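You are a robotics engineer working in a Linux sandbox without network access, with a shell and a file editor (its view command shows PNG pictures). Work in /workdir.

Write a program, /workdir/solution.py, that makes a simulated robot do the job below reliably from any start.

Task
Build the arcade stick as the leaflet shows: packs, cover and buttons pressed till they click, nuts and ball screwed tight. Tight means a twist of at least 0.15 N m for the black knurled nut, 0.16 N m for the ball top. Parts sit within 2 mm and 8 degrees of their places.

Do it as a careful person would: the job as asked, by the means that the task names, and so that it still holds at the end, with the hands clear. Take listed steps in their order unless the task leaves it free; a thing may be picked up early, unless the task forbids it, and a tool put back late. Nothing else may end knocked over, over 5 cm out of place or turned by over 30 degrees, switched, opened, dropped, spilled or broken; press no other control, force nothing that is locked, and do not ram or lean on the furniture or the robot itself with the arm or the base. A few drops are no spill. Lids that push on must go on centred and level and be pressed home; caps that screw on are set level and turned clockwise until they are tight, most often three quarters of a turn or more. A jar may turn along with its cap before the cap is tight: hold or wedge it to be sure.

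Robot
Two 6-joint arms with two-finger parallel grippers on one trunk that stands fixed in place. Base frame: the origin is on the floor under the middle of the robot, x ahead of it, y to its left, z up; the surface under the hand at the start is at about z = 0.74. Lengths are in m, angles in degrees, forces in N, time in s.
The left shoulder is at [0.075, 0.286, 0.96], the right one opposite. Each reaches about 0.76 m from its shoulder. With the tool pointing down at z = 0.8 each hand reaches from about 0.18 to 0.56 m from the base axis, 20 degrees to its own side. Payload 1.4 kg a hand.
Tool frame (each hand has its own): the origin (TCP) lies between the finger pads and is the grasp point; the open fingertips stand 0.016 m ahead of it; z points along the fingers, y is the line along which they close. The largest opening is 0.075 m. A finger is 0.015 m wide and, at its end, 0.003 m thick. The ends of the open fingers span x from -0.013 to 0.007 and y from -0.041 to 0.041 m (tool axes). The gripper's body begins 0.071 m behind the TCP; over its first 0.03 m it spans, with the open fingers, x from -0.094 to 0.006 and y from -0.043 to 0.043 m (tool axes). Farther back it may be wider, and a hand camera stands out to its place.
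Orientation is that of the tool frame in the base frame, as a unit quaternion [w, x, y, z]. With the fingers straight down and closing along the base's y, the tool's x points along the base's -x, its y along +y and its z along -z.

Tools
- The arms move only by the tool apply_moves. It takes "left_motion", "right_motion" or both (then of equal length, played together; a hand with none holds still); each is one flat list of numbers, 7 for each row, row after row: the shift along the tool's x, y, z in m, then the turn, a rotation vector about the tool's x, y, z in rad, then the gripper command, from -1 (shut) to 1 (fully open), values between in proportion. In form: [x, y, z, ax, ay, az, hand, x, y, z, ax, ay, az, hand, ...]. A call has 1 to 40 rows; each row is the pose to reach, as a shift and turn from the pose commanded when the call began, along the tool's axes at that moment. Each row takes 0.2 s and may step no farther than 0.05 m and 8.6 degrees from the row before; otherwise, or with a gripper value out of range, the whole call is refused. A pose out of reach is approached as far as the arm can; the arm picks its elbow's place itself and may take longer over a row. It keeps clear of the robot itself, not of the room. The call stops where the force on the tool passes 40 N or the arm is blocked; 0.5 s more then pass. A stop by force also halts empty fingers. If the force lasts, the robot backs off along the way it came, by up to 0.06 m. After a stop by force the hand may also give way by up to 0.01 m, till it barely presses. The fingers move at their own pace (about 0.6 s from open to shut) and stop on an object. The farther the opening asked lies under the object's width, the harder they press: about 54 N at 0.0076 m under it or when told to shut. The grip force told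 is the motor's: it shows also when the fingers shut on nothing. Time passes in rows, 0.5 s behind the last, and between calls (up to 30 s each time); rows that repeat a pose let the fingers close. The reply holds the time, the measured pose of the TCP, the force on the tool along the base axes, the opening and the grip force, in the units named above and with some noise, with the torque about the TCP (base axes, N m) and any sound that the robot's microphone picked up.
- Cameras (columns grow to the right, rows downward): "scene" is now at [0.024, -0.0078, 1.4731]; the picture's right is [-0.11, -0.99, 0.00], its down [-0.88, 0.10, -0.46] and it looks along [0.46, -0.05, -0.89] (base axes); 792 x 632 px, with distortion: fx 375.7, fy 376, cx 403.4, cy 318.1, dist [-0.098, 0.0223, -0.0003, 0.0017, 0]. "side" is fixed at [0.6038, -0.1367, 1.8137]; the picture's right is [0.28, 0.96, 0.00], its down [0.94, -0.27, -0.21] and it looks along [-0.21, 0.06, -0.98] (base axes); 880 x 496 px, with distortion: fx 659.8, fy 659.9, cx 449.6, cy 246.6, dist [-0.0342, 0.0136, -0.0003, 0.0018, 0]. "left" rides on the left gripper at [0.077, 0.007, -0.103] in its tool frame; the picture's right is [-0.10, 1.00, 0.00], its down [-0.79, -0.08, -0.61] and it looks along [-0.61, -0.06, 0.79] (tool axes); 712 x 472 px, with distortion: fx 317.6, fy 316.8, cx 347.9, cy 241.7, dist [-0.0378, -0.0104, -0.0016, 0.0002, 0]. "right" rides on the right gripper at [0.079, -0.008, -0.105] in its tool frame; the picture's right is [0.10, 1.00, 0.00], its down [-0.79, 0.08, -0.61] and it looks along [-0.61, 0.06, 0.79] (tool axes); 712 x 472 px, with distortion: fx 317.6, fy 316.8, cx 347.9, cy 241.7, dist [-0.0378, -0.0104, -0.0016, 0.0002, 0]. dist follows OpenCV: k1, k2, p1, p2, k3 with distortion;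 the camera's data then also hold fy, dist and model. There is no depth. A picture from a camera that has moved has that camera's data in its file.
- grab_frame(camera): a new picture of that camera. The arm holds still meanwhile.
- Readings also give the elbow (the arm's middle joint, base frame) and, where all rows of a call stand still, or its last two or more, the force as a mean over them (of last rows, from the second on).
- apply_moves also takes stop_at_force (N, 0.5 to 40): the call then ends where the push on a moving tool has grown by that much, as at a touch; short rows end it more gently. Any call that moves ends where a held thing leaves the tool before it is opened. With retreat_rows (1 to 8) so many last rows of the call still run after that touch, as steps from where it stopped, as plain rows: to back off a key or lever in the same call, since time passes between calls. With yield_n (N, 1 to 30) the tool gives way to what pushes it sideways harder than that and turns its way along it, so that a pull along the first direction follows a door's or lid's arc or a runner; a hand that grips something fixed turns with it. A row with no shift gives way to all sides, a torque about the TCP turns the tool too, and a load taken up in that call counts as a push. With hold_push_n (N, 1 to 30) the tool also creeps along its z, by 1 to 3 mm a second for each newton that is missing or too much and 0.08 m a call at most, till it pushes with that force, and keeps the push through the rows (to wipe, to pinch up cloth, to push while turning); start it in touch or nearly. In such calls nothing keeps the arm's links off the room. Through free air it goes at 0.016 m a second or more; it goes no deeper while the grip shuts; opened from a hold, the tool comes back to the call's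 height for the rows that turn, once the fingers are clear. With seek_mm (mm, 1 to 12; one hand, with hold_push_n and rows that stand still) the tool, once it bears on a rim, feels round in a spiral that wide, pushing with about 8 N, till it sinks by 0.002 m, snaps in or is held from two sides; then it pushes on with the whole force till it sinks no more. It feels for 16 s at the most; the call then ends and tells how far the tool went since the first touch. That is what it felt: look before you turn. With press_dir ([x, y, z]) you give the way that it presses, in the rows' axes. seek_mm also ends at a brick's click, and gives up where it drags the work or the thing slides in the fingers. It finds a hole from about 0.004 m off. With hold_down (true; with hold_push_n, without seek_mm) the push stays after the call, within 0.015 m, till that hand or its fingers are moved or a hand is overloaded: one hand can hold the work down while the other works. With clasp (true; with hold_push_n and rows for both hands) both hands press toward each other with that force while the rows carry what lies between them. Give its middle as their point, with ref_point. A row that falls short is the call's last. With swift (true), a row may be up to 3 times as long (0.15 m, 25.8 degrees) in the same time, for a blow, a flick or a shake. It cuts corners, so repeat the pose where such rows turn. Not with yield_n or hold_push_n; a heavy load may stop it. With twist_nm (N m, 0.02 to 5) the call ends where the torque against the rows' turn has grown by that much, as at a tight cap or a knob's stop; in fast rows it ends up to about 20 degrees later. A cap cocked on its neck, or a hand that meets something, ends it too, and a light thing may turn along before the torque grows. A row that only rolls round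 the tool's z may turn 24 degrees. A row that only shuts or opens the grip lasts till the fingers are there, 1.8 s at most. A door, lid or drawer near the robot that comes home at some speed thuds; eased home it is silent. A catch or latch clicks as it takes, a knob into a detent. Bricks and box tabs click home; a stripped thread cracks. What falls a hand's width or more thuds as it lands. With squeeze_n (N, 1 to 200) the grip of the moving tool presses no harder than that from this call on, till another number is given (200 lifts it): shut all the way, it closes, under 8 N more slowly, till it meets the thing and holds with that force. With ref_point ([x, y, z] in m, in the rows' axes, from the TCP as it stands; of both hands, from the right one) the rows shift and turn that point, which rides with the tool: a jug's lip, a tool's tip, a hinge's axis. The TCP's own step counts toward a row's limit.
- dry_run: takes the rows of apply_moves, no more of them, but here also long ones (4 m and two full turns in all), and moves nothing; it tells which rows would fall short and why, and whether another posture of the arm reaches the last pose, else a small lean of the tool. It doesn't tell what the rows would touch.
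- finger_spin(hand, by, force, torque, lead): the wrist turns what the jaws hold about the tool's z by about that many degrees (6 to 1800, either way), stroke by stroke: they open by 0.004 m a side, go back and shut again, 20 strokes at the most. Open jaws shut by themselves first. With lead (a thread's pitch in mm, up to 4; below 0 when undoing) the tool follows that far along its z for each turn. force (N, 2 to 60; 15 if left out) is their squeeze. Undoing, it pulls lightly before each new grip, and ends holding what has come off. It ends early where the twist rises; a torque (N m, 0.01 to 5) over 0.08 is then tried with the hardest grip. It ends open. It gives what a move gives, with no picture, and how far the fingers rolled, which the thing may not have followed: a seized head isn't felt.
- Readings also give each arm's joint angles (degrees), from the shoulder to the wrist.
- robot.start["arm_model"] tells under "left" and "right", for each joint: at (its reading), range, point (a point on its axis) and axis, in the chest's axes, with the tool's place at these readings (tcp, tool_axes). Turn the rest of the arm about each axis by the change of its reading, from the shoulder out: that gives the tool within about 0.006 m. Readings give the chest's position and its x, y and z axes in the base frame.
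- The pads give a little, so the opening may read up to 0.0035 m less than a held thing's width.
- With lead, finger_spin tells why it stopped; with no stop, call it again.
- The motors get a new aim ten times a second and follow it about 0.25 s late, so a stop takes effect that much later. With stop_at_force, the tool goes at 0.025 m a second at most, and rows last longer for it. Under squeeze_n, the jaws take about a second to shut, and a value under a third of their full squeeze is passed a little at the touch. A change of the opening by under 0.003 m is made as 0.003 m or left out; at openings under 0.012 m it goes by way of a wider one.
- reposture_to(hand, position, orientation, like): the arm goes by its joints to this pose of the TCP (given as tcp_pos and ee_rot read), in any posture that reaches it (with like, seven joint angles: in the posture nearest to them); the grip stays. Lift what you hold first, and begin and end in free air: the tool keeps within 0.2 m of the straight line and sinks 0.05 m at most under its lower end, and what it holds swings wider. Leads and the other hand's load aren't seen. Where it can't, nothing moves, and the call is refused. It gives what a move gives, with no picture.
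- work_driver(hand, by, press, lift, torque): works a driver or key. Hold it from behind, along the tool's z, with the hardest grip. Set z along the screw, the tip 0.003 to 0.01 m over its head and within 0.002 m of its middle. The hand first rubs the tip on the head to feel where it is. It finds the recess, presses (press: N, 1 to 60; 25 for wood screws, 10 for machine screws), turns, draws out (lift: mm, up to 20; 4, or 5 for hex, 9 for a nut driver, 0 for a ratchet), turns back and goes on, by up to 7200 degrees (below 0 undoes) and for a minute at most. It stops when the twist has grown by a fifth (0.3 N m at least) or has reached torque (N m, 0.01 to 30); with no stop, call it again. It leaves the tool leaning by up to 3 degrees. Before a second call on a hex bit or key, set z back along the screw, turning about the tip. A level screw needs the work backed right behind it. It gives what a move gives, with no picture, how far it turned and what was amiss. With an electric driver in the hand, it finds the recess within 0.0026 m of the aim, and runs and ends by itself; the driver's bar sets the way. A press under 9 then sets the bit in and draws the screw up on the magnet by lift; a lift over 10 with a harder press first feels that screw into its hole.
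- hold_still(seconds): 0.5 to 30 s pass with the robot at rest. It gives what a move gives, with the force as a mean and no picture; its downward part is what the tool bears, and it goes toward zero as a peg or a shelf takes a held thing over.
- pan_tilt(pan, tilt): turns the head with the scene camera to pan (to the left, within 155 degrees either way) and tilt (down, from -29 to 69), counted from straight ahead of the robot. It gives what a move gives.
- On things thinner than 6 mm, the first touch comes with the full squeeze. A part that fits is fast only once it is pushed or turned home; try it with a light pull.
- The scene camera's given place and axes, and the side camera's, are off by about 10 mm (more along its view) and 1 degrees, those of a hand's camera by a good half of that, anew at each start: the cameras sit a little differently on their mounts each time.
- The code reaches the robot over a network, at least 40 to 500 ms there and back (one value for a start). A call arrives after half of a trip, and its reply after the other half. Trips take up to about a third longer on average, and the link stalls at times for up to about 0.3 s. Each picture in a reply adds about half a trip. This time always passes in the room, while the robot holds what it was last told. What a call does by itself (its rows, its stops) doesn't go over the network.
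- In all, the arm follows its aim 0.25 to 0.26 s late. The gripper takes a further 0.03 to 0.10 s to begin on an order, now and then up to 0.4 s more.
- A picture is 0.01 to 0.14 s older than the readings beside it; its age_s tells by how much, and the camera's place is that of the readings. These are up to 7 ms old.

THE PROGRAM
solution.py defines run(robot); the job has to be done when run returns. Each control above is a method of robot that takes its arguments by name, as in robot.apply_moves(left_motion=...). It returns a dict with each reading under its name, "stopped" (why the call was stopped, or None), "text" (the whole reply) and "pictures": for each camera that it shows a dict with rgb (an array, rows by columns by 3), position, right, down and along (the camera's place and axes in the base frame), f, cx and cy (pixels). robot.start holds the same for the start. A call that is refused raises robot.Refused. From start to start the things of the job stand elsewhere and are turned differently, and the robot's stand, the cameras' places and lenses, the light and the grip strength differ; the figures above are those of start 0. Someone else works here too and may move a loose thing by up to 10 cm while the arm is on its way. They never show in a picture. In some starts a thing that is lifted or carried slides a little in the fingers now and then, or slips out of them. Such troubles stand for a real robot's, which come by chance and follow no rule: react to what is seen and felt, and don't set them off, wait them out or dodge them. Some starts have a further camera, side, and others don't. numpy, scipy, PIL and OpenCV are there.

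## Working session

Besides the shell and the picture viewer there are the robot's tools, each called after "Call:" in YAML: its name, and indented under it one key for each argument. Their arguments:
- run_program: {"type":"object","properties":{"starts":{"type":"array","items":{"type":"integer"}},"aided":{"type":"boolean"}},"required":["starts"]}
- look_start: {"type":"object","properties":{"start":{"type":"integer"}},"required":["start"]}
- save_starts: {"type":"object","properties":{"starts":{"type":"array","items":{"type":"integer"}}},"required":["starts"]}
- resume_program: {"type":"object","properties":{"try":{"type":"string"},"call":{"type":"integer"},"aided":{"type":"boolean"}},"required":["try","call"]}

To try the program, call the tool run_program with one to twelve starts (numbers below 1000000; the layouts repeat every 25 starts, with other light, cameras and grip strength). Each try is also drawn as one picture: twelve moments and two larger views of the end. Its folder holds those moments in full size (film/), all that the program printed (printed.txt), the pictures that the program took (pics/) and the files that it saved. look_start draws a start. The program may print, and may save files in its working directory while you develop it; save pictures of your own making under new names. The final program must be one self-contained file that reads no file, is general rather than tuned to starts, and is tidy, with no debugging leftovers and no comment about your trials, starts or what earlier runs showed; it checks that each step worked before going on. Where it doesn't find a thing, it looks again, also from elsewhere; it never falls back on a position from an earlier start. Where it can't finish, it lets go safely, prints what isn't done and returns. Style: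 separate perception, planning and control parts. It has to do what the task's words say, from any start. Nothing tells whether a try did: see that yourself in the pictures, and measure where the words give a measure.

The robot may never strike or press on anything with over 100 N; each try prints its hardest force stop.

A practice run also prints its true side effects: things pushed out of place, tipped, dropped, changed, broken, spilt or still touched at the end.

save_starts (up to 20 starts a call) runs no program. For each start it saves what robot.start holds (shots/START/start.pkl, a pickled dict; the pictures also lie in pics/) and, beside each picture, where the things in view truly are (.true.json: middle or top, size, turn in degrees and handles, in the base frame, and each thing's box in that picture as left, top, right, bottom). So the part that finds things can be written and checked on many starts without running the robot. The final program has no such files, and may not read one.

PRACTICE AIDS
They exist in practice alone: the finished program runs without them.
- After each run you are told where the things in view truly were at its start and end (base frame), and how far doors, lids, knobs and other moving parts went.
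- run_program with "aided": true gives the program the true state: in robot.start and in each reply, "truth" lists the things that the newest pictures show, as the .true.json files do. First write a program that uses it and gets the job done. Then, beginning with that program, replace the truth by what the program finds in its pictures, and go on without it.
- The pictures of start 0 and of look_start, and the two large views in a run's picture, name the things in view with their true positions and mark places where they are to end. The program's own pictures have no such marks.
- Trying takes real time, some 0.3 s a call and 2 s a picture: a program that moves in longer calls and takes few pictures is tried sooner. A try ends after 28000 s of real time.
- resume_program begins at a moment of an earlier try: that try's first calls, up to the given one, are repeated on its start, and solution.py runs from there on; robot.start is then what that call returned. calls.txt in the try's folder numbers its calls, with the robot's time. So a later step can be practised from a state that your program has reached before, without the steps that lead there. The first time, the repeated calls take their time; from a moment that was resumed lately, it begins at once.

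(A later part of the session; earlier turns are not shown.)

Call:
run_program:
  starts: [1010,1035,1060,1085,1110,1135,1023,1048,1073,1098,1123,1148]
  aided: true

```text
start 1010: the program ran to its end; ended at 484 s after 203 calls; force stops 0; side effects: none; picture: runs/025_start1010/film.png
truly, at the start (base frame, m): lever unit middle [0.48, 0.245, 0.782], turned 37.0 degrees; shaft sleeve middle [0.376, 0.138, 0.762], turned 158.0 degrees; dust washer middle [0.335, 0.215, 0.758], turned -90.0 degrees; battery pack middle [0.392, 0.342, 0.755], turned -66.0 degrees; encoder module middle [0.392, 0.207, 0.757], turned 124.0 degrees; bay cover middle [0.24, 0.249, 0.755], turned -107.0 degrees; black knurled nut middle [0.232, -0.072, 0.755], turned -93.0 degrees; black knurled nut middle [0.212, 0.037, 0.749], turned 129.0 degrees; ball top middle [0.367, 0.271, 0.765], turned 0.0 degrees; small white button middle [0.334, -0.318, 0.762], turned -63.0 degrees; small orange button middle [0.48, -0.246, 0.762], turned 166.0 degrees; small white button middle [0.469, -0.387, 0.762], turned -126.0 degrees; large red button middle [0.557, -0.301, 0.756], turned 101.0 degrees; large yellow button middle [0.318, -0.25, 0.762], turned 167.0 degrees; large green button middle [0.413, -0.391, 0.762], turned 103.0 degrees; large blue button middle [0.25, -0.155, 0.762], turned -70.0 degrees
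truly, at the end (base frame, m): lever unit middle [0.263, 0.063, 0.782], turned 1.0 degrees; shaft sleeve middle [0.376, 0.138, 0.762], turned 158.0 degrees; dust washer middle [0.335, 0.215, 0.758], turned -90.0 degrees; battery pack middle [0.392, 0.343, 0.754], turned -66.0 degrees; encoder module middle [0.392, 0.207, 0.757], turned 124.0 degrees; bay cover middle [0.454, -0.285, 0.766], turned -14.0 degrees; black knurled nut middle [0.232, -0.072, 0.755], turned -93.0 degrees; black knurled nut middle [0.248, 0.01, 0.755], turned -111.0 degrees; ball top middle [0.367, 0.271, 0.765], turned 0.0 degrees; small white button middle [0.334, -0.318, 0.762], turned -63.0 degrees; small orange button middle [0.48, -0.246, 0.762], turned 166.0 degrees; small white button middle [0.469, -0.387, 0.762], turned -126.0 degrees; large red button middle [0.557, -0.301, 0.756], turned 101.0 degrees; large yellow button middle [0.318, -0.25, 0.762], turned 167.0 degrees; large green button middle [0.413, -0.391, 0.762], turned 103.0 degrees; large blue button middle [0.25, -0.155, 0.762], turned -70.0 degrees
mishap: something is in the way of the left hand
mishap: something is in the way of the right hand
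mishap: the fingers missed the bay cover
mishap: the fingers missed the bay cover
mishap: the fingers missed the bay cover
mishap: the fingers missed the bay cover

start 1035: the program ran to its end; ended at 900 s after 311 calls; force stops 0; side effects: none; picture: runs/025_start1035/film.png
truly, at the start (base frame, m): lever unit middle [0.48, 0.245, 0.782], turned 37.0 degrees; shaft sleeve middle [0.376, 0.138, 0.762], turned 158.0 degrees; dust washer middle [0.335, 0.215, 0.758], turned -90.0 degrees; battery pack middle [0.392, 0.342, 0.755], turned -66.0 degrees; encoder module middle [0.392, 0.207, 0.757], turned 124.0 degrees; bay cover middle [0.24, 0.249, 0.755], turned -107.0 degrees; black knurled nut middle [0.232, -0.072, 0.755], turned -93.0 degrees; black knurled nut middle [0.212, 0.037, 0.749], turned 129.0 degrees; ball top middle [0.367, 0.271, 0.765], turned 0.0 degrees; small white button middle [0.334, -0.318, 0.762], turned -63.0 degrees; small orange button middle [0.48, -0.246, 0.762], turned 166.0 degrees; small white button middle [0.469, -0.387, 0.762], turned -126.0 degrees; large red button middle [0.557, -0.301, 0.756], turned 101.0 degrees; large yellow button middle [0.318, -0.25, 0.762], turned 167.0 degrees; large green button middle [0.413, -0.391, 0.762], turned 103.0 degrees; large blue button middle [0.25, -0.155, 0.762], turned -70.0 degrees
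truly, at the end (base frame, m): lever unit middle [0.509, 0.15, 0.787], turned 98.0 degrees; shaft sleeve middle [0.376, 0.138, 0.762], turned 157.0 degrees; dust washer middle [0.335, 0.215, 0.758], turned -90.0 degrees; battery pack middle [0.392, 0.342, 0.755], turned -66.0 degrees; encoder module middle [0.392, 0.207, 0.757], turned 124.0 degrees; bay cover middle [0.41, -0.336, 0.767], turned -2.0 degrees; black knurled nut middle [0.232, -0.072, 0.755], turned -93.0 degrees; black knurled nut middle [0.212, 0.037, 0.749], turned 129.0 degrees; ball top middle [0.367, 0.271, 0.765], turned 0.0 degrees; small white button middle [0.334, -0.318, 0.762], turned -63.0 degrees; small orange button middle [0.48, -0.246, 0.762], turned 166.0 degrees; small white button middle [0.469, -0.387, 0.762], turned -126.0 degrees; large red button middle [0.557, -0.301, 0.756], turned 101.0 degrees; large yellow button middle [0.318, -0.25, 0.762], turned 167.0 degrees; large green button middle [0.413, -0.391, 0.762], turned 103.0 degrees; large blue button middle [0.25, -0.155, 0.762], turned -70.0 degrees
mishap: the fingers missed the bay cover
mishap: the fingers missed the bay cover
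mishap: the fingers missed the bay cover
mishap: the fingers missed the bay cover
mishap: no lever unit was found
mishap: no lever unit was found
capped

start 1060: the program ran to its end; ended at 706 s after 263 calls; force stops 0; side effects: none; picture: runs/025_start1060/film.png
truly, at the start (base frame, m): lever unit middle [0.48, 0.245, 0.782], turned 37.0 degrees; shaft sleeve middle [0.376, 0.138, 0.762], turned 158.0 degrees; dust washer middle [0.335, 0.215, 0.758], turned -90.0 degrees; battery pack middle [0.392, 0.342, 0.755], turned -66.0 degrees; encoder module middle [0.392, 0.207, 0.757], turned 124.0 degrees; bay cover middle [0.24, 0.249, 0.755], turned -107.0 degrees; black knurled nut middle [0.232, -0.072, 0.755], turned -93.0 degrees; black knurled nut middle [0.212, 0.037, 0.749], turned 129.0 degrees; ball top middle [0.367, 0.271, 0.765], turned 0.0 degrees; small white button middle [0.334, -0.318, 0.762], turned -63.0 degrees; small orange button middle [0.48, -0.246, 0.762], turned 166.0 degrees; small white button middle [0.469, -0.387, 0.762], turned -126.0 degrees; large red button middle [0.557, -0.301, 0.756], turned 101.0 degrees; large yellow button middle [0.318, -0.25, 0.762], turned 167.0 degrees; large green button middle [0.413, -0.391, 0.762], turned 103.0 degrees; large blue button middle [0.25, -0.155, 0.762], turned -70.0 degrees
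truly, at the end (base frame, m): lever unit middle [0.465, 0.152, 0.788], turned 25.0 degrees; shaft sleeve middle [0.376, 0.138, 0.762], turned 158.0 degrees; dust washer middle [0.335, 0.215, 0.758], turned -90.0 degrees; battery pack middle [0.392, 0.343, 0.754], turned -66.0 degrees; encoder module middle [0.392, 0.207, 0.757], turned 124.0 degrees; bay cover middle [0.452, -0.259, 0.768], turned -90.0 degrees; black knurled nut middle [0.232, -0.072, 0.755], turned -93.0 degrees; black knurled nut middle [0.209, 0.037, 0.751], turned 49.0 degrees; ball top middle [0.367, 0.271, 0.765], turned 0.0 degrees; small white button middle [0.334, -0.318, 0.762], turned -63.0 degrees; small orange button middle [0.48, -0.246, 0.762], turned 166.0 degrees; small white button middle [0.469, -0.387, 0.762], turned -126.0 degrees; large red button middle [0.557, -0.301, 0.756], turned 101.0 degrees; large yellow button middle [0.318, -0.25, 0.762], turned 167.0 degrees; large green button middle [0.413, -0.391, 0.762], turned 103.0 degrees; large blue button middle [0.25, -0.155, 0.762], turned -70.0 degrees
mishap: something is in the way of the left hand
mishap: something is in the way of the right hand
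mishap: something is in the way of the left hand
mishap: the fingers missed the knurled nut
mishap: the fingers missed the bay cover
mishap: the fingers missed the bay cover
mishap: the fingers missed the bay cover
mishap: the fingers missed the bay cover
capped

start 1085: the program ran to its end; ended at 493 s after 215 calls; force stops 0; side effects: none; picture: runs/025_start1085/film.png
truly, at the start (base frame, m): lever unit middle [0.48, 0.245, 0.782], turned 37.0 degrees; shaft sleeve middle [0.376, 0.138, 0.762], turned 158.0 degrees; dust washer middle [0.335, 0.215, 0.758], turned -90.0 degrees; battery pack middle [0.392, 0.342, 0.755], turned -66.0 degrees; encoder module middle [0.392, 0.207, 0.757], turned 124.0 degrees; bay cover middle [0.24, 0.249, 0.755], turned -107.0 degrees; black knurled nut middle [0.232, -0.072, 0.755], turned -93.0 degrees; black knurled nut middle [0.212, 0.037, 0.749], turned 129.0 degrees; ball top middle [0.367, 0.271, 0.765], turned 0.0 degrees; small white button middle [0.334, -0.318, 0.762], turned -63.0 degrees; small orange button middle [0.48, -0.246, 0.762], turned 166.0 degrees; small white button middle [0.469, -0.387, 0.762], turned -126.0 degrees; large red button middle [0.557, -0.301, 0.756], turned 101.0 degrees; large yellow button middle [0.318, -0.25, 0.762], turned 167.0 degrees; large green button middle [0.413, -0.391, 0.762], turned 103.0 degrees; large blue button middle [0.25, -0.155, 0.762], turned -70.0 degrees
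truly, at the end (base frame, m): lever unit middle [0.263, 0.115, 0.782], turned -30.0 degrees; shaft sleeve middle [0.376, 0.138, 0.762], turned 158.0 degrees; dust washer middle [0.335, 0.215, 0.758], turned -90.0 degrees; battery pack middle [0.392, 0.343, 0.754], turned -66.0 degrees; encoder module middle [0.392, 0.207, 0.757], turned 124.0 degrees; bay cover middle [0.292, -0.354, 0.768], turned -47.0 degrees; black knurled nut middle [0.232, -0.072, 0.755], turned -93.0 degrees; black knurled nut middle [0.247, 0.009, 0.755], turned -14.0 degrees; ball top middle [0.367, 0.271, 0.765], turned 0.0 degrees; small white button middle [0.334, -0.318, 0.762], turned -63.0 degrees; small orange button middle [0.48, -0.246, 0.762], turned 166.0 degrees; small white button middle [0.469, -0.387, 0.762], turned -126.0 degrees; large red button middle [0.637, -0.372, 0.756], turned 52.0 degrees; large yellow button middle [0.318, -0.25, 0.762], turned 167.0 degrees; large green button middle [0.413, -0.391, 0.762], turned 103.0 degrees; large blue button middle [0.25, -0.155, 0.762], turned -70.0 degrees
mishap: something is in the way of the left hand
mishap: something is in the way of the right hand
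mishap: the left arm was stopped: stopped in row 3 (left hand): the held thing left the tool; the commanded pose is now the measured one
mishap: something is in the way of the right hand
mishap: something is in the way of the right hand
mishap: something is in the way of the right hand
mishap: something is in the way of the right hand

start 1110: the program ran to its end; ended at 463 s after 175 calls; force stops 0; side effects: none; picture: runs/025_start1110/film.png
truly, at the start (base frame, m): lever unit middle [0.48, 0.245, 0.782], turned 37.0 degrees; shaft sleeve middle [0.376, 0.138, 0.762], turned 158.0 degrees; dust washer middle [0.335, 0.215, 0.758], turned -90.0 degrees; battery pack middle [0.392, 0.342, 0.755], turned -66.0 degrees; encoder module middle [0.392, 0.207, 0.757], turned 124.0 degrees; bay cover middle [0.24, 0.249, 0.755], turned -107.0 degrees; black knurled nut middle [0.232, -0.072, 0.755], turned -93.0 degrees; black knurled nut middle [0.212, 0.037, 0.749], turned 129.0 degrees; ball top middle [0.367, 0.271, 0.765], turned 0.0 degrees; small white button middle [0.334, -0.318, 0.762], turned -63.0 degrees; small orange button middle [0.48, -0.246, 0.762], turned 166.0 degrees; small white button middle [0.469, -0.387, 0.762], turned -126.0 degrees; large red button middle [0.557, -0.301, 0.756], turned 101.0 degrees; large yellow button middle [0.318, -0.25, 0.762], turned 167.0 degrees; large green button middle [0.413, -0.391, 0.762], turned 103.0 degrees; large blue button middle [0.25, -0.155, 0.762], turned -70.0 degrees
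truly, at the end (base frame, m): lever unit middle [0.264, 0.005, 0.782], turned 180.0 degrees; shaft sleeve middle [0.376, 0.138, 0.762], turned 158.0 degrees; dust washer middle [0.335, 0.215, 0.758], turned -90.0 degrees; battery pack middle [0.392, 0.342, 0.755], turned -66.0 degrees; encoder module middle [0.392, 0.207, 0.757], turned 124.0 degrees; bay cover middle [0.422, -0.346, 0.766], turned 28.0 degrees; black knurled nut middle [0.232, -0.072, 0.755], turned -93.0 degrees; black knurled nut middle [0.212, 0.037, 0.749], turned 129.0 degrees; ball top middle [0.367, 0.271, 0.765], turned 0.0 degrees; small white button middle [0.334, -0.318, 0.762], turned -63.0 degrees; small orange button middle [0.48, -0.246, 0.762], turned 166.0 degrees; small white button middle [0.469, -0.387, 0.762], turned -126.0 degrees; large red button middle [0.557, -0.301, 0.756], turned 101.0 degrees; large yellow button middle [0.318, -0.25, 0.762], turned 167.0 degrees; large green button middle [0.413, -0.391, 0.762], turned 103.0 degrees; large blue button middle [0.25, -0.155, 0.762], turned -70.0 degrees
mishap: the fingers missed the bay cover
mishap: the fingers missed the bay cover
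mishap: the fingers missed the bay cover
mishap: the fingers missed the bay cover
mishap: no hand can take the knurled nut
mishap: no hand can take the knurled nut
mishap: no hand can take the knurled nut
mishap: no hand can take the knurled nut

start 1135: the program ran to its end; ended at 639 s after 244 calls; force stops 0; side effects: none; picture: runs/025_start1135/film.png
truly, at the start (base frame, m): lever unit middle [0.48, 0.245, 0.782], turned 37.0 degrees; shaft sleeve middle [0.376, 0.138, 0.762], turned 158.0 degrees; dust washer middle [0.335, 0.215, 0.758], turned -90.0 degrees; battery pack middle [0.392, 0.342, 0.755], turned -66.0 degrees; encoder module middle [0.392, 0.207, 0.757], turned 124.0 degrees; bay cover middle [0.24, 0.249, 0.755], turned -107.0 degrees; black knurled nut middle [0.232, -0.072, 0.755], turned -93.0 degrees; black knurled nut middle [0.212, 0.037, 0.749], turned 129.0 degrees; ball top middle [0.367, 0.271, 0.765], turned 0.0 degrees; small white button middle [0.334, -0.318, 0.762], turned -63.0 degrees; small orange button middle [0.48, -0.246, 0.762], turned 166.0 degrees; small white button middle [0.469, -0.387, 0.762], turned -126.0 degrees; large red button middle [0.557, -0.301, 0.756], turned 101.0 degrees; large yellow button middle [0.318, -0.25, 0.762], turned 167.0 degrees; large green button middle [0.413, -0.391, 0.762], turned 103.0 degrees; large blue button middle [0.25, -0.155, 0.762], turned -70.0 degrees
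truly, at the end (base frame, m): lever unit middle [0.59, -0.327, 0.774], turned -79.0 degrees; shaft sleeve middle [0.376, 0.138, 0.762], turned 158.0 degrees; dust washer middle [0.335, 0.215, 0.758], turned -90.0 degrees; battery pack middle [0.392, 0.343, 0.754], turned -66.0 degrees; encoder module middle [0.392, 0.207, 0.757], turned 124.0 degrees; bay cover middle [0.429, 0.215, 0.755], turned -55.0 degrees; black knurled nut middle [0.232, -0.072, 0.755], turned -93.0 degrees; black knurled nut middle [0.248, 0.01, 0.755], turned -110.0 degrees; ball top middle [0.366, 0.272, 0.765], turned 1.0 degrees; small white button middle [0.334, -0.318, 0.762], turned -63.0 degrees; small orange button middle [0.48, -0.246, 0.762], turned 166.0 degrees; small white button middle [0.469, -0.387, 0.762], turned -126.0 degrees; large red button middle [0.727, -0.265, 0.756], turned 27.0 degrees; large yellow button middle [0.318, -0.25, 0.762], turned 167.0 degrees; large green button middle [0.413, -0.391, 0.762], turned 103.0 degrees; large blue button middle [0.25, -0.155, 0.762], turned -70.0 degrees
mishap: something is in the way of the left hand
mishap: the fingers missed the bay cover
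mishap: the fingers missed the bay cover
mishap: the fingers missed the bay cover
mishap: the fingers missed the bay cover
capped

start 1023: the program ran to its end; ended at 607 s after 223 calls; force stops 0; side effects: none; picture: runs/025_start1023/film.png
truly, at the start (base frame, m): lever unit middle [0.445, 0.325, 0.782], turned -90.0 degrees; shaft sleeve middle [0.454, 0.499, 0.746], turned 178.0 degrees; dust washer middle [0.335, 0.365, 0.758], turned -90.0 degrees; battery pack middle [0.485, 0.397, 0.757], turned -38.0 degrees; encoder module middle [0.397, 0.42, 0.757], turned -90.0 degrees; bay cover middle [0.27, 0.39, 0.755], turned -90.0 degrees; black knurled nut middle [0.26, 0.17, 0.755], turned -90.0 degrees; black knurled nut middle [0.217, 0.202, 0.75], turned -48.0 degrees; ball top middle [0.242, 0.276, 0.765], turned -136.0 degrees; small white button middle [0.325, -0.089, 0.762], turned 165.0 degrees; small orange button middle [0.521, -0.231, 0.762], turned 14.0 degrees; small white button middle [0.265, 0.125, 0.762], turned -174.0 degrees; large red button middle [0.357, -0.141, 0.762], turned 17.0 degrees; large yellow button middle [0.328, -0.196, 0.762], turned -110.0 degrees; large green button middle [0.265, 0.066, 0.762], turned -106.0 degrees; large blue button middle [0.26, -0.103, 0.762], turned -5.0 degrees
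truly, at the end (base frame, m): lever unit middle [0.26, -0.199, 0.782], turned -28.0 degrees; shaft sleeve middle [0.454, 0.499, 0.746], turned 178.0 degrees; dust washer middle [0.335, 0.365, 0.758], turned -90.0 degrees; battery pack middle [0.485, 0.397, 0.757], turned -38.0 degrees; encoder module middle [0.397, 0.42, 0.757], turned -90.0 degrees; bay cover middle [0.389, 0.313, 0.808], turned 117.0 degrees; black knurled nut middle [0.26, 0.17, 0.755], turned -90.0 degrees; black knurled nut middle [0.217, 0.214, 0.751], turned 66.0 degrees; ball top middle [0.242, 0.276, 0.765], turned -135.0 degrees; small white button middle [0.325, -0.089, 0.762], turned 165.0 degrees; small orange button middle [0.521, -0.231, 0.762], turned 14.0 degrees; small white button middle [0.265, 0.125, 0.762], turned -174.0 degrees; large red button middle [0.357, -0.141, 0.762], turned 17.0 degrees; large yellow button middle [0.328, -0.196, 0.762], turned -110.0 degrees; large green button middle [0.265, 0.066, 0.762], turned -106.0 degrees; large blue button middle [0.26, -0.103, 0.762], turned -5.0 degrees
mishap: something is in the way of the left hand
mishap: something is in the way of the left hand
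mishap: the fingers missed the knurled nut
mishap: the fingers missed the knurled nut

start 1048: the program ran to its end; ended at 462 s after 177 calls; force stops 0; side effects: none; picture: runs/025_start1048/film.png
truly, at the start (base frame, m): lever unit middle [0.445, 0.325, 0.782], turned -90.0 degrees; shaft sleeve middle [0.454, 0.499, 0.746], turned 178.0 degrees; dust washer middle [0.335, 0.365, 0.758], turned -90.0 degrees; battery pack middle [0.485, 0.397, 0.757], turned -38.0 degrees; encoder module middle [0.397, 0.42, 0.757], turned -90.0 degrees; bay cover middle [0.27, 0.39, 0.755], turned -90.0 degrees; black knurled nut middle [0.26, 0.17, 0.755], turned -90.0 degrees; black knurled nut middle [0.217, 0.202, 0.75], turned -48.0 degrees; ball top middle [0.242, 0.276, 0.765], turned -136.0 degrees; small white button middle [0.325, -0.089, 0.762], turned 165.0 degrees; small orange button middle [0.521, -0.231, 0.762], turned 14.0 degrees; small white button middle [0.265, 0.125, 0.762], turned -174.0 degrees; large red button middle [0.357, -0.141, 0.762], turned 17.0 degrees; large yellow button middle [0.328, -0.196, 0.762], turned -110.0 degrees; large green button middle [0.265, 0.066, 0.762], turned -106.0 degrees; large blue button middle [0.26, -0.103, 0.762], turned -5.0 degrees
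truly, at the end (base frame, m): lever unit middle [0.437, -0.131, 0.782], turned -90.0 degrees; shaft sleeve middle [0.454, 0.499, 0.746], turned 178.0 degrees; dust washer middle [0.335, 0.365, 0.758], turned -90.0 degrees; battery pack middle [0.485, 0.397, 0.757], turned -38.0 degrees; encoder module middle [0.397, 0.42, 0.757], turned -90.0 degrees; bay cover middle [0.448, 0.445, 0.808], turned -63.0 degrees; black knurled nut middle [0.26, 0.17, 0.755], turned -90.0 degrees; black knurled nut middle [0.216, 0.203, 0.749], turned -43.0 degrees; ball top middle [0.242, 0.276, 0.765], turned -136.0 degrees; small white button middle [0.325, -0.089, 0.762], turned 165.0 degrees; small orange button middle [0.521, -0.231, 0.762], turned 14.0 degrees; small white button middle [0.265, 0.125, 0.762], turned -174.0 degrees; large red button middle [0.357, -0.141, 0.762], turned 17.0 degrees; large yellow button middle [0.328, -0.196, 0.762], turned -110.0 degrees; large green button middle [0.265, 0.066, 0.762], turned -106.0 degrees; large blue button middle [0.26, -0.103, 0.762], turned -5.0 degrees
mishap: something is in the way of the left hand
mishap: something is in the way of the left hand
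mishap: the fingers missed the knurled nut
mishap: something is in the way of the left hand

start 1073: the program ran to its end; ended at 627 s after 255 calls; force stops 0; side effects: none; picture: runs/025_start1073/film.png
truly, at the start (base frame, m): lever unit middle [0.445, 0.325, 0.782], turned -90.0 degrees; shaft sleeve middle [0.454, 0.499, 0.746], turned 178.0 degrees; dust washer middle [0.335, 0.365, 0.758], turned -90.0 degrees; battery pack middle [0.485, 0.397, 0.757], turned -38.0 degrees; encoder module middle [0.397, 0.42, 0.757], turned -90.0 degrees; bay cover middle [0.27, 0.39, 0.755], turned -90.0 degrees; black knurled nut middle [0.26, 0.17, 0.755], turned -90.0 degrees; black knurled nut middle [0.217, 0.202, 0.75], turned -48.0 degrees; ball top middle [0.242, 0.276, 0.765], turned -136.0 degrees; small white button middle [0.325, -0.089, 0.762], turned 165.0 degrees; small orange button middle [0.521, -0.231, 0.762], turned 14.0 degrees; small white button middle [0.265, 0.125, 0.762], turned -174.0 degrees; large red button middle [0.357, -0.141, 0.762], turned 17.0 degrees; large yellow button middle [0.328, -0.196, 0.762], turned -110.0 degrees; large green button middle [0.265, 0.066, 0.762], turned -106.0 degrees; large blue button middle [0.26, -0.103, 0.762], turned -5.0 degrees
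truly, at the end (base frame, m): lever unit middle [0.551, -0.235, 0.778], turned -93.0 degrees; shaft sleeve middle [0.454, 0.499, 0.746], turned 178.0 degrees; dust washer middle [0.335, 0.365, 0.758], turned -90.0 degrees; battery pack middle [0.485, 0.397, 0.757], turned -38.0 degrees; encoder module middle [0.397, 0.42, 0.757], turned -90.0 degrees; bay cover middle [0.437, -0.12, 0.755], turned 60.0 degrees; black knurled nut middle [0.26, 0.17, 0.755], turned -90.0 degrees; black knurled nut middle [0.451, 0.445, 0.755], turned 116.0 degrees; ball top middle [0.242, 0.276, 0.765], turned -136.0 degrees; small white button middle [0.325, -0.089, 0.762], turned 165.0 degrees; small orange button middle [0.472, -0.332, 0.754], turned -16.0 degrees; small white button middle [0.265, 0.125, 0.762], turned -174.0 degrees; large red button middle [0.357, -0.141, 0.762], turned 17.0 degrees; large yellow button middle [0.328, -0.196, 0.762], turned -110.0 degrees; large green button middle [0.265, 0.066, 0.762], turned -106.0 degrees; large blue button middle [0.26, -0.103, 0.762], turned -5.0 degrees
mishap: the left arm was stopped: stopped in row 23 (left hand): the held thing left the tool; the commanded pose is now the measured one
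mishap: no lever unit was found
capped

start 1098: the program ran to its end; ended at 691 s after 244 calls; force stops 0; side effects: none; picture: runs/025_start1098/film.png
truly, at the start (base frame, m): lever unit middle [0.445, 0.325, 0.782], turned -90.0 degrees; shaft sleeve middle [0.454, 0.499, 0.746], turned 178.0 degrees; dust washer middle [0.335, 0.365, 0.758], turned -90.0 degrees; battery pack middle [0.485, 0.397, 0.757], turned -38.0 degrees; encoder module middle [0.397, 0.42, 0.757], turned -90.0 degrees; bay cover middle [0.27, 0.39, 0.755], turned -90.0 degrees; black knurled nut middle [0.26, 0.17, 0.755], turned -90.0 degrees; black knurled nut middle [0.217, 0.202, 0.75], turned -48.0 degrees; ball top middle [0.242, 0.276, 0.765], turned -136.0 degrees; small white button middle [0.325, -0.089, 0.762], turned 165.0 degrees; small orange button middle [0.521, -0.231, 0.762], turned 14.0 degrees; small white button middle [0.265, 0.125, 0.762], turned -174.0 degrees; large red button middle [0.357, -0.141, 0.762], turned 17.0 degrees; large yellow button middle [0.328, -0.196, 0.762], turned -110.0 degrees; large green button middle [0.265, 0.066, 0.762], turned -106.0 degrees; large blue button middle [0.26, -0.103, 0.762], turned -5.0 degrees
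truly, at the end (base frame, m): lever unit middle [0.462, -0.092, 0.782], turned -90.0 degrees; shaft sleeve middle [0.454, 0.499, 0.746], turned 178.0 degrees; dust washer middle [0.335, 0.365, 0.758], turned -90.0 degrees; battery pack middle [0.485, 0.397, 0.757], turned -38.0 degrees; encoder module middle [0.397, 0.42, 0.757], turned -90.0 degrees; bay cover middle [0.389, 0.313, 0.808], turned 116.0 degrees; black knurled nut middle [0.26, 0.17, 0.755], turned -90.0 degrees; black knurled nut middle [0.451, 0.445, 0.755], turned 61.0 degrees; ball top middle [0.242, 0.276, 0.765], turned -136.0 degrees; small white button middle [0.325, -0.089, 0.762], turned 165.0 degrees; small orange button middle [0.456, -0.525, 0.753], turned -114.0 degrees; small white button middle [0.265, 0.125, 0.762], turned -174.0 degrees; large red button middle [0.361, -0.134, 0.762], turned 13.0 degrees; large yellow button middle [0.328, -0.196, 0.762], turned -110.0 degrees; large green button middle [0.265, 0.066, 0.762], turned -106.0 degrees; large blue button middle [0.26, -0.103, 0.762], turned -5.0 degrees
mishap: something is in the way of the left hand
mishap: something is in the way of the left hand
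mishap: the fingers missed the knurled nut

start 1123: the program ran to its end; ended at 439 s after 195 calls; force stops 1, the hardest at 40 N; side effects: none; picture: runs/025_start1123/film.png
truly, at the start (base frame, m): lever unit middle [0.445, 0.325, 0.782], turned -90.0 degrees; shaft sleeve middle [0.454, 0.499, 0.746], turned 178.0 degrees; dust washer middle [0.335, 0.365, 0.758], turned -90.0 degrees; battery pack middle [0.485, 0.397, 0.757], turned -38.0 degrees; encoder module middle [0.397, 0.42, 0.757], turned -90.0 degrees; bay cover middle [0.27, 0.39, 0.755], turned -90.0 degrees; black knurled nut middle [0.26, 0.17, 0.755], turned -90.0 degrees; black knurled nut middle [0.217, 0.202, 0.75], turned -48.0 degrees; ball top middle [0.242, 0.276, 0.765], turned -136.0 degrees; small white button middle [0.325, -0.089, 0.762], turned 165.0 degrees; small orange button middle [0.521, -0.231, 0.762], turned 14.0 degrees; small white button middle [0.265, 0.125, 0.762], turned -174.0 degrees; large red button middle [0.357, -0.141, 0.762], turned 17.0 degrees; large yellow button middle [0.328, -0.196, 0.762], turned -110.0 degrees; large green button middle [0.265, 0.066, 0.762], turned -106.0 degrees; large blue button middle [0.26, -0.103, 0.762], turned -5.0 degrees
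truly, at the end (base frame, m): lever unit middle [0.45, -0.107, 0.782], turned -91.0 degrees; shaft sleeve middle [0.454, 0.499, 0.746], turned 178.0 degrees; dust washer middle [0.335, 0.365, 0.758], turned -90.0 degrees; battery pack middle [0.485, 0.397, 0.757], turned -38.0 degrees; encoder module middle [0.397, 0.42, 0.757], turned -90.0 degrees; bay cover middle [0.388, 0.483, 0.755], turned -28.0 degrees; black knurled nut middle [0.26, 0.17, 0.755], turned -90.0 degrees; black knurled nut middle [0.272, 0.016, 0.755], turned 163.0 degrees; ball top middle [0.242, 0.276, 0.765], turned -136.0 degrees; small white button middle [0.325, -0.089, 0.762], turned 165.0 degrees; small orange button middle [0.604, -0.282, 0.753], turned -116.0 degrees; small white button middle [0.265, 0.125, 0.762], turned -174.0 degrees; large red button middle [0.357, -0.141, 0.762], turned 17.0 degrees; large yellow button middle [0.328, -0.196, 0.762], turned -110.0 degrees; large green button middle [0.265, 0.066, 0.762], turned -106.0 degrees; large blue button middle [0.26, -0.103, 0.762], turned -5.0 degrees
mishap: no hand can take the bay cover
mishap: the fingers missed the bay cover
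mishap: the fingers missed the bay cover
mishap: the fingers missed the bay cover
mishap: the left arm was stopped: stopped in row 12 (left hand): the force on the tool passed its limit at 40 N (the readings are from after the stop); the commanded pose is now the measured one

start 1148: the program ran to its end; ended at 660 s after 263 calls; force stops 0; side effects: none; picture: runs/025_start1148/film.png
truly, at the start (base frame, m): lever unit middle [0.445, 0.325, 0.782], turned -90.0 degrees; shaft sleeve middle [0.454, 0.499, 0.746], turned 178.0 degrees; dust washer middle [0.335, 0.365, 0.758], turned -90.0 degrees; battery pack middle [0.485, 0.397, 0.757], turned -38.0 degrees; encoder module middle [0.397, 0.42, 0.757], turned -90.0 degrees; bay cover middle [0.27, 0.39, 0.755], turned -90.0 degrees; black knurled nut middle [0.26, 0.17, 0.755], turned -90.0 degrees; black knurled nut middle [0.217, 0.202, 0.75], turned -48.0 degrees; ball top middle [0.242, 0.276, 0.765], turned -136.0 degrees; small white button middle [0.325, -0.089, 0.762], turned 165.0 degrees; small orange button middle [0.521, -0.231, 0.762], turned 14.0 degrees; small white button middle [0.265, 0.125, 0.762], turned -174.0 degrees; large red button middle [0.357, -0.141, 0.762], turned 17.0 degrees; large yellow button middle [0.328, -0.196, 0.762], turned -110.0 degrees; large green button middle [0.265, 0.066, 0.762], turned -106.0 degrees; large blue button middle [0.26, -0.103, 0.762], turned -5.0 degrees
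truly, at the end (base frame, m): lever unit middle [0.579, -0.205, 0.768], turned -139.0 degrees; shaft sleeve middle [0.454, 0.499, 0.746], turned 178.0 degrees; dust washer middle [0.335, 0.365, 0.758], turned -90.0 degrees; battery pack middle [0.485, 0.397, 0.757], turned -38.0 degrees; encoder module middle [0.397, 0.42, 0.757], turned -90.0 degrees; bay cover middle [0.362, -0.173, 0.769], turned -30.0 degrees; black knurled nut middle [0.26, 0.17, 0.755], turned -90.0 degrees; black knurled nut middle [0.454, 0.449, 0.755], turned 120.0 degrees; ball top middle [0.242, 0.276, 0.765], turned -136.0 degrees; small white button middle [0.325, -0.089, 0.762], turned 165.0 degrees; small orange button middle [0.532, -0.291, 0.753], turned 34.0 degrees; small white button middle [0.265, 0.125, 0.762], turned -174.0 degrees; large red button middle [0.358, -0.137, 0.762], turned 18.0 degrees; large yellow button middle [0.327, -0.197, 0.762], turned -111.0 degrees; large green button middle [0.265, 0.066, 0.762], turned -106.0 degrees; large blue button middle [0.26, -0.103, 0.762], turned -5.0 degrees
mishap: something is in the way of the left hand
mishap: the fingers missed the knurled nut
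mishap: the fingers missed the bay cover
mishap: something is in the way of the right hand
mishap: the fingers missed the bay cover
mishap: the fingers missed the bay cover
mishap: no lever unit was found
capped
```

```bash
cd /workdir; wc -l src/*.py; cat dev/x_drop.py; ls runs | tail -14
```

```text
   141 src/a_geometry.py
    74 src/b_arm.py
   145 src/c_shapes.py
   229 src/d_things.py
   209 src/e_pictures.py
   149 src/f_calibration.py
   160 src/g_world.py
   423 src/h_parts.py
   403 src/i_planning.py
   349 src/j_control.py
   189 src/k_scout.py
   229 src/l_job.py
  2700 total
ATTEMPTS=4
def main(robot):
    b=Builder(robot); W=b.world; rng=np.random.default_rng(START); b.persist(b.scout.survey)
    def cap():
        dump()
        if NCALL[0]>235: raise Capped()
    def truth(kind):
        if TRUTH[0]: say('  TRUTH',[(t['centre'],t['yaw'],t['tilt']) for t in TRUTH[0] if kind_of(t['name']) is kind])
    _take=Builder.take
    def take(s,part,route):
        cap(); truth(part.kind); return _take(s,part,route)
    Builder.take=take
    def get(step):
        cap(); b.empty_hands(); b.fetch(step); say('GOT',step.kind.name); truth(step.kind)
    def ledge():
        say('===== LEDGE'); seat=W.case@LEAFLET_STEPS[4].seat
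        nuts=sorted((p for p in W.loose_parts() if p.kind is NUT),key=lambda p:p.frame[0,3]); say([place_of(p.frame) for p in nuts])
        for p in nuts[1:]: p.setbacks=99
        b.persist(get,LEAFLET_STEPS[4]); b.persist(b.empty_hands)
    def drop(k,lo,hi):
        step=LEAFLET_STEPS[k]; say('===== DROP',step.kind.name); b.persist(get,step); hand=b.crew.holder()
        if hand is None: return
        want=rng.uniform(lo,hi); n=20000; spots=np.array(b.route(hand.part,step).free_spots())
        A=tool_pose(np.zeros(3),rng.uniform(0,360,n),rng.uniform(-100,100,n))@turn(X,rng.normal(0,20,n)); F=A@hand.in_hand
        P=spots[rng.integers(len(spots),size=n)]+np.c_[np.zeros((n,2)),step.kind.shape.depth(F)+rng.uniform(.03,.06)]
        T=moved(A,P-place_of(F)); costs=abs(angle_between(axis_of(F),Z)-want)/5+np.where(abs(P[:,0]-.42)>.1,5,0)
        T,costs=hand.planner.cheapest_with_room(T,costs,hand.arm.joints,hand.spheres(.07),.008,hand.part)
        def fall():
            hand.go(T[costs.argmin()]); part=hand.part; part.frame=hand.load; say('dropping at tilt %.0f'%angle_between(axis_of(part.frame),Z),place_of(part.frame))
            hand.part=None; W.lose(part); hand.grip(.075); hand.rise(.05)
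        b.persist(fall); b.persist(get,step); b.persist(b.empty_hands)
    jobs=[ledge,lambda:drop(2,95,135),lambda:drop(3,50,125)]; k=(START//25)%3
    for j in ([0,1,2],[0,2,1],[1,2,0])[k]: jobs[j]()
024_start1135
024_start1148
025_start1010
025_start1023
025_start1035
025_start1048
025_start1060
025_start1073
025_start1085
025_start1098
025_start1110
025_start1123
025_start1135
025_start1148
```

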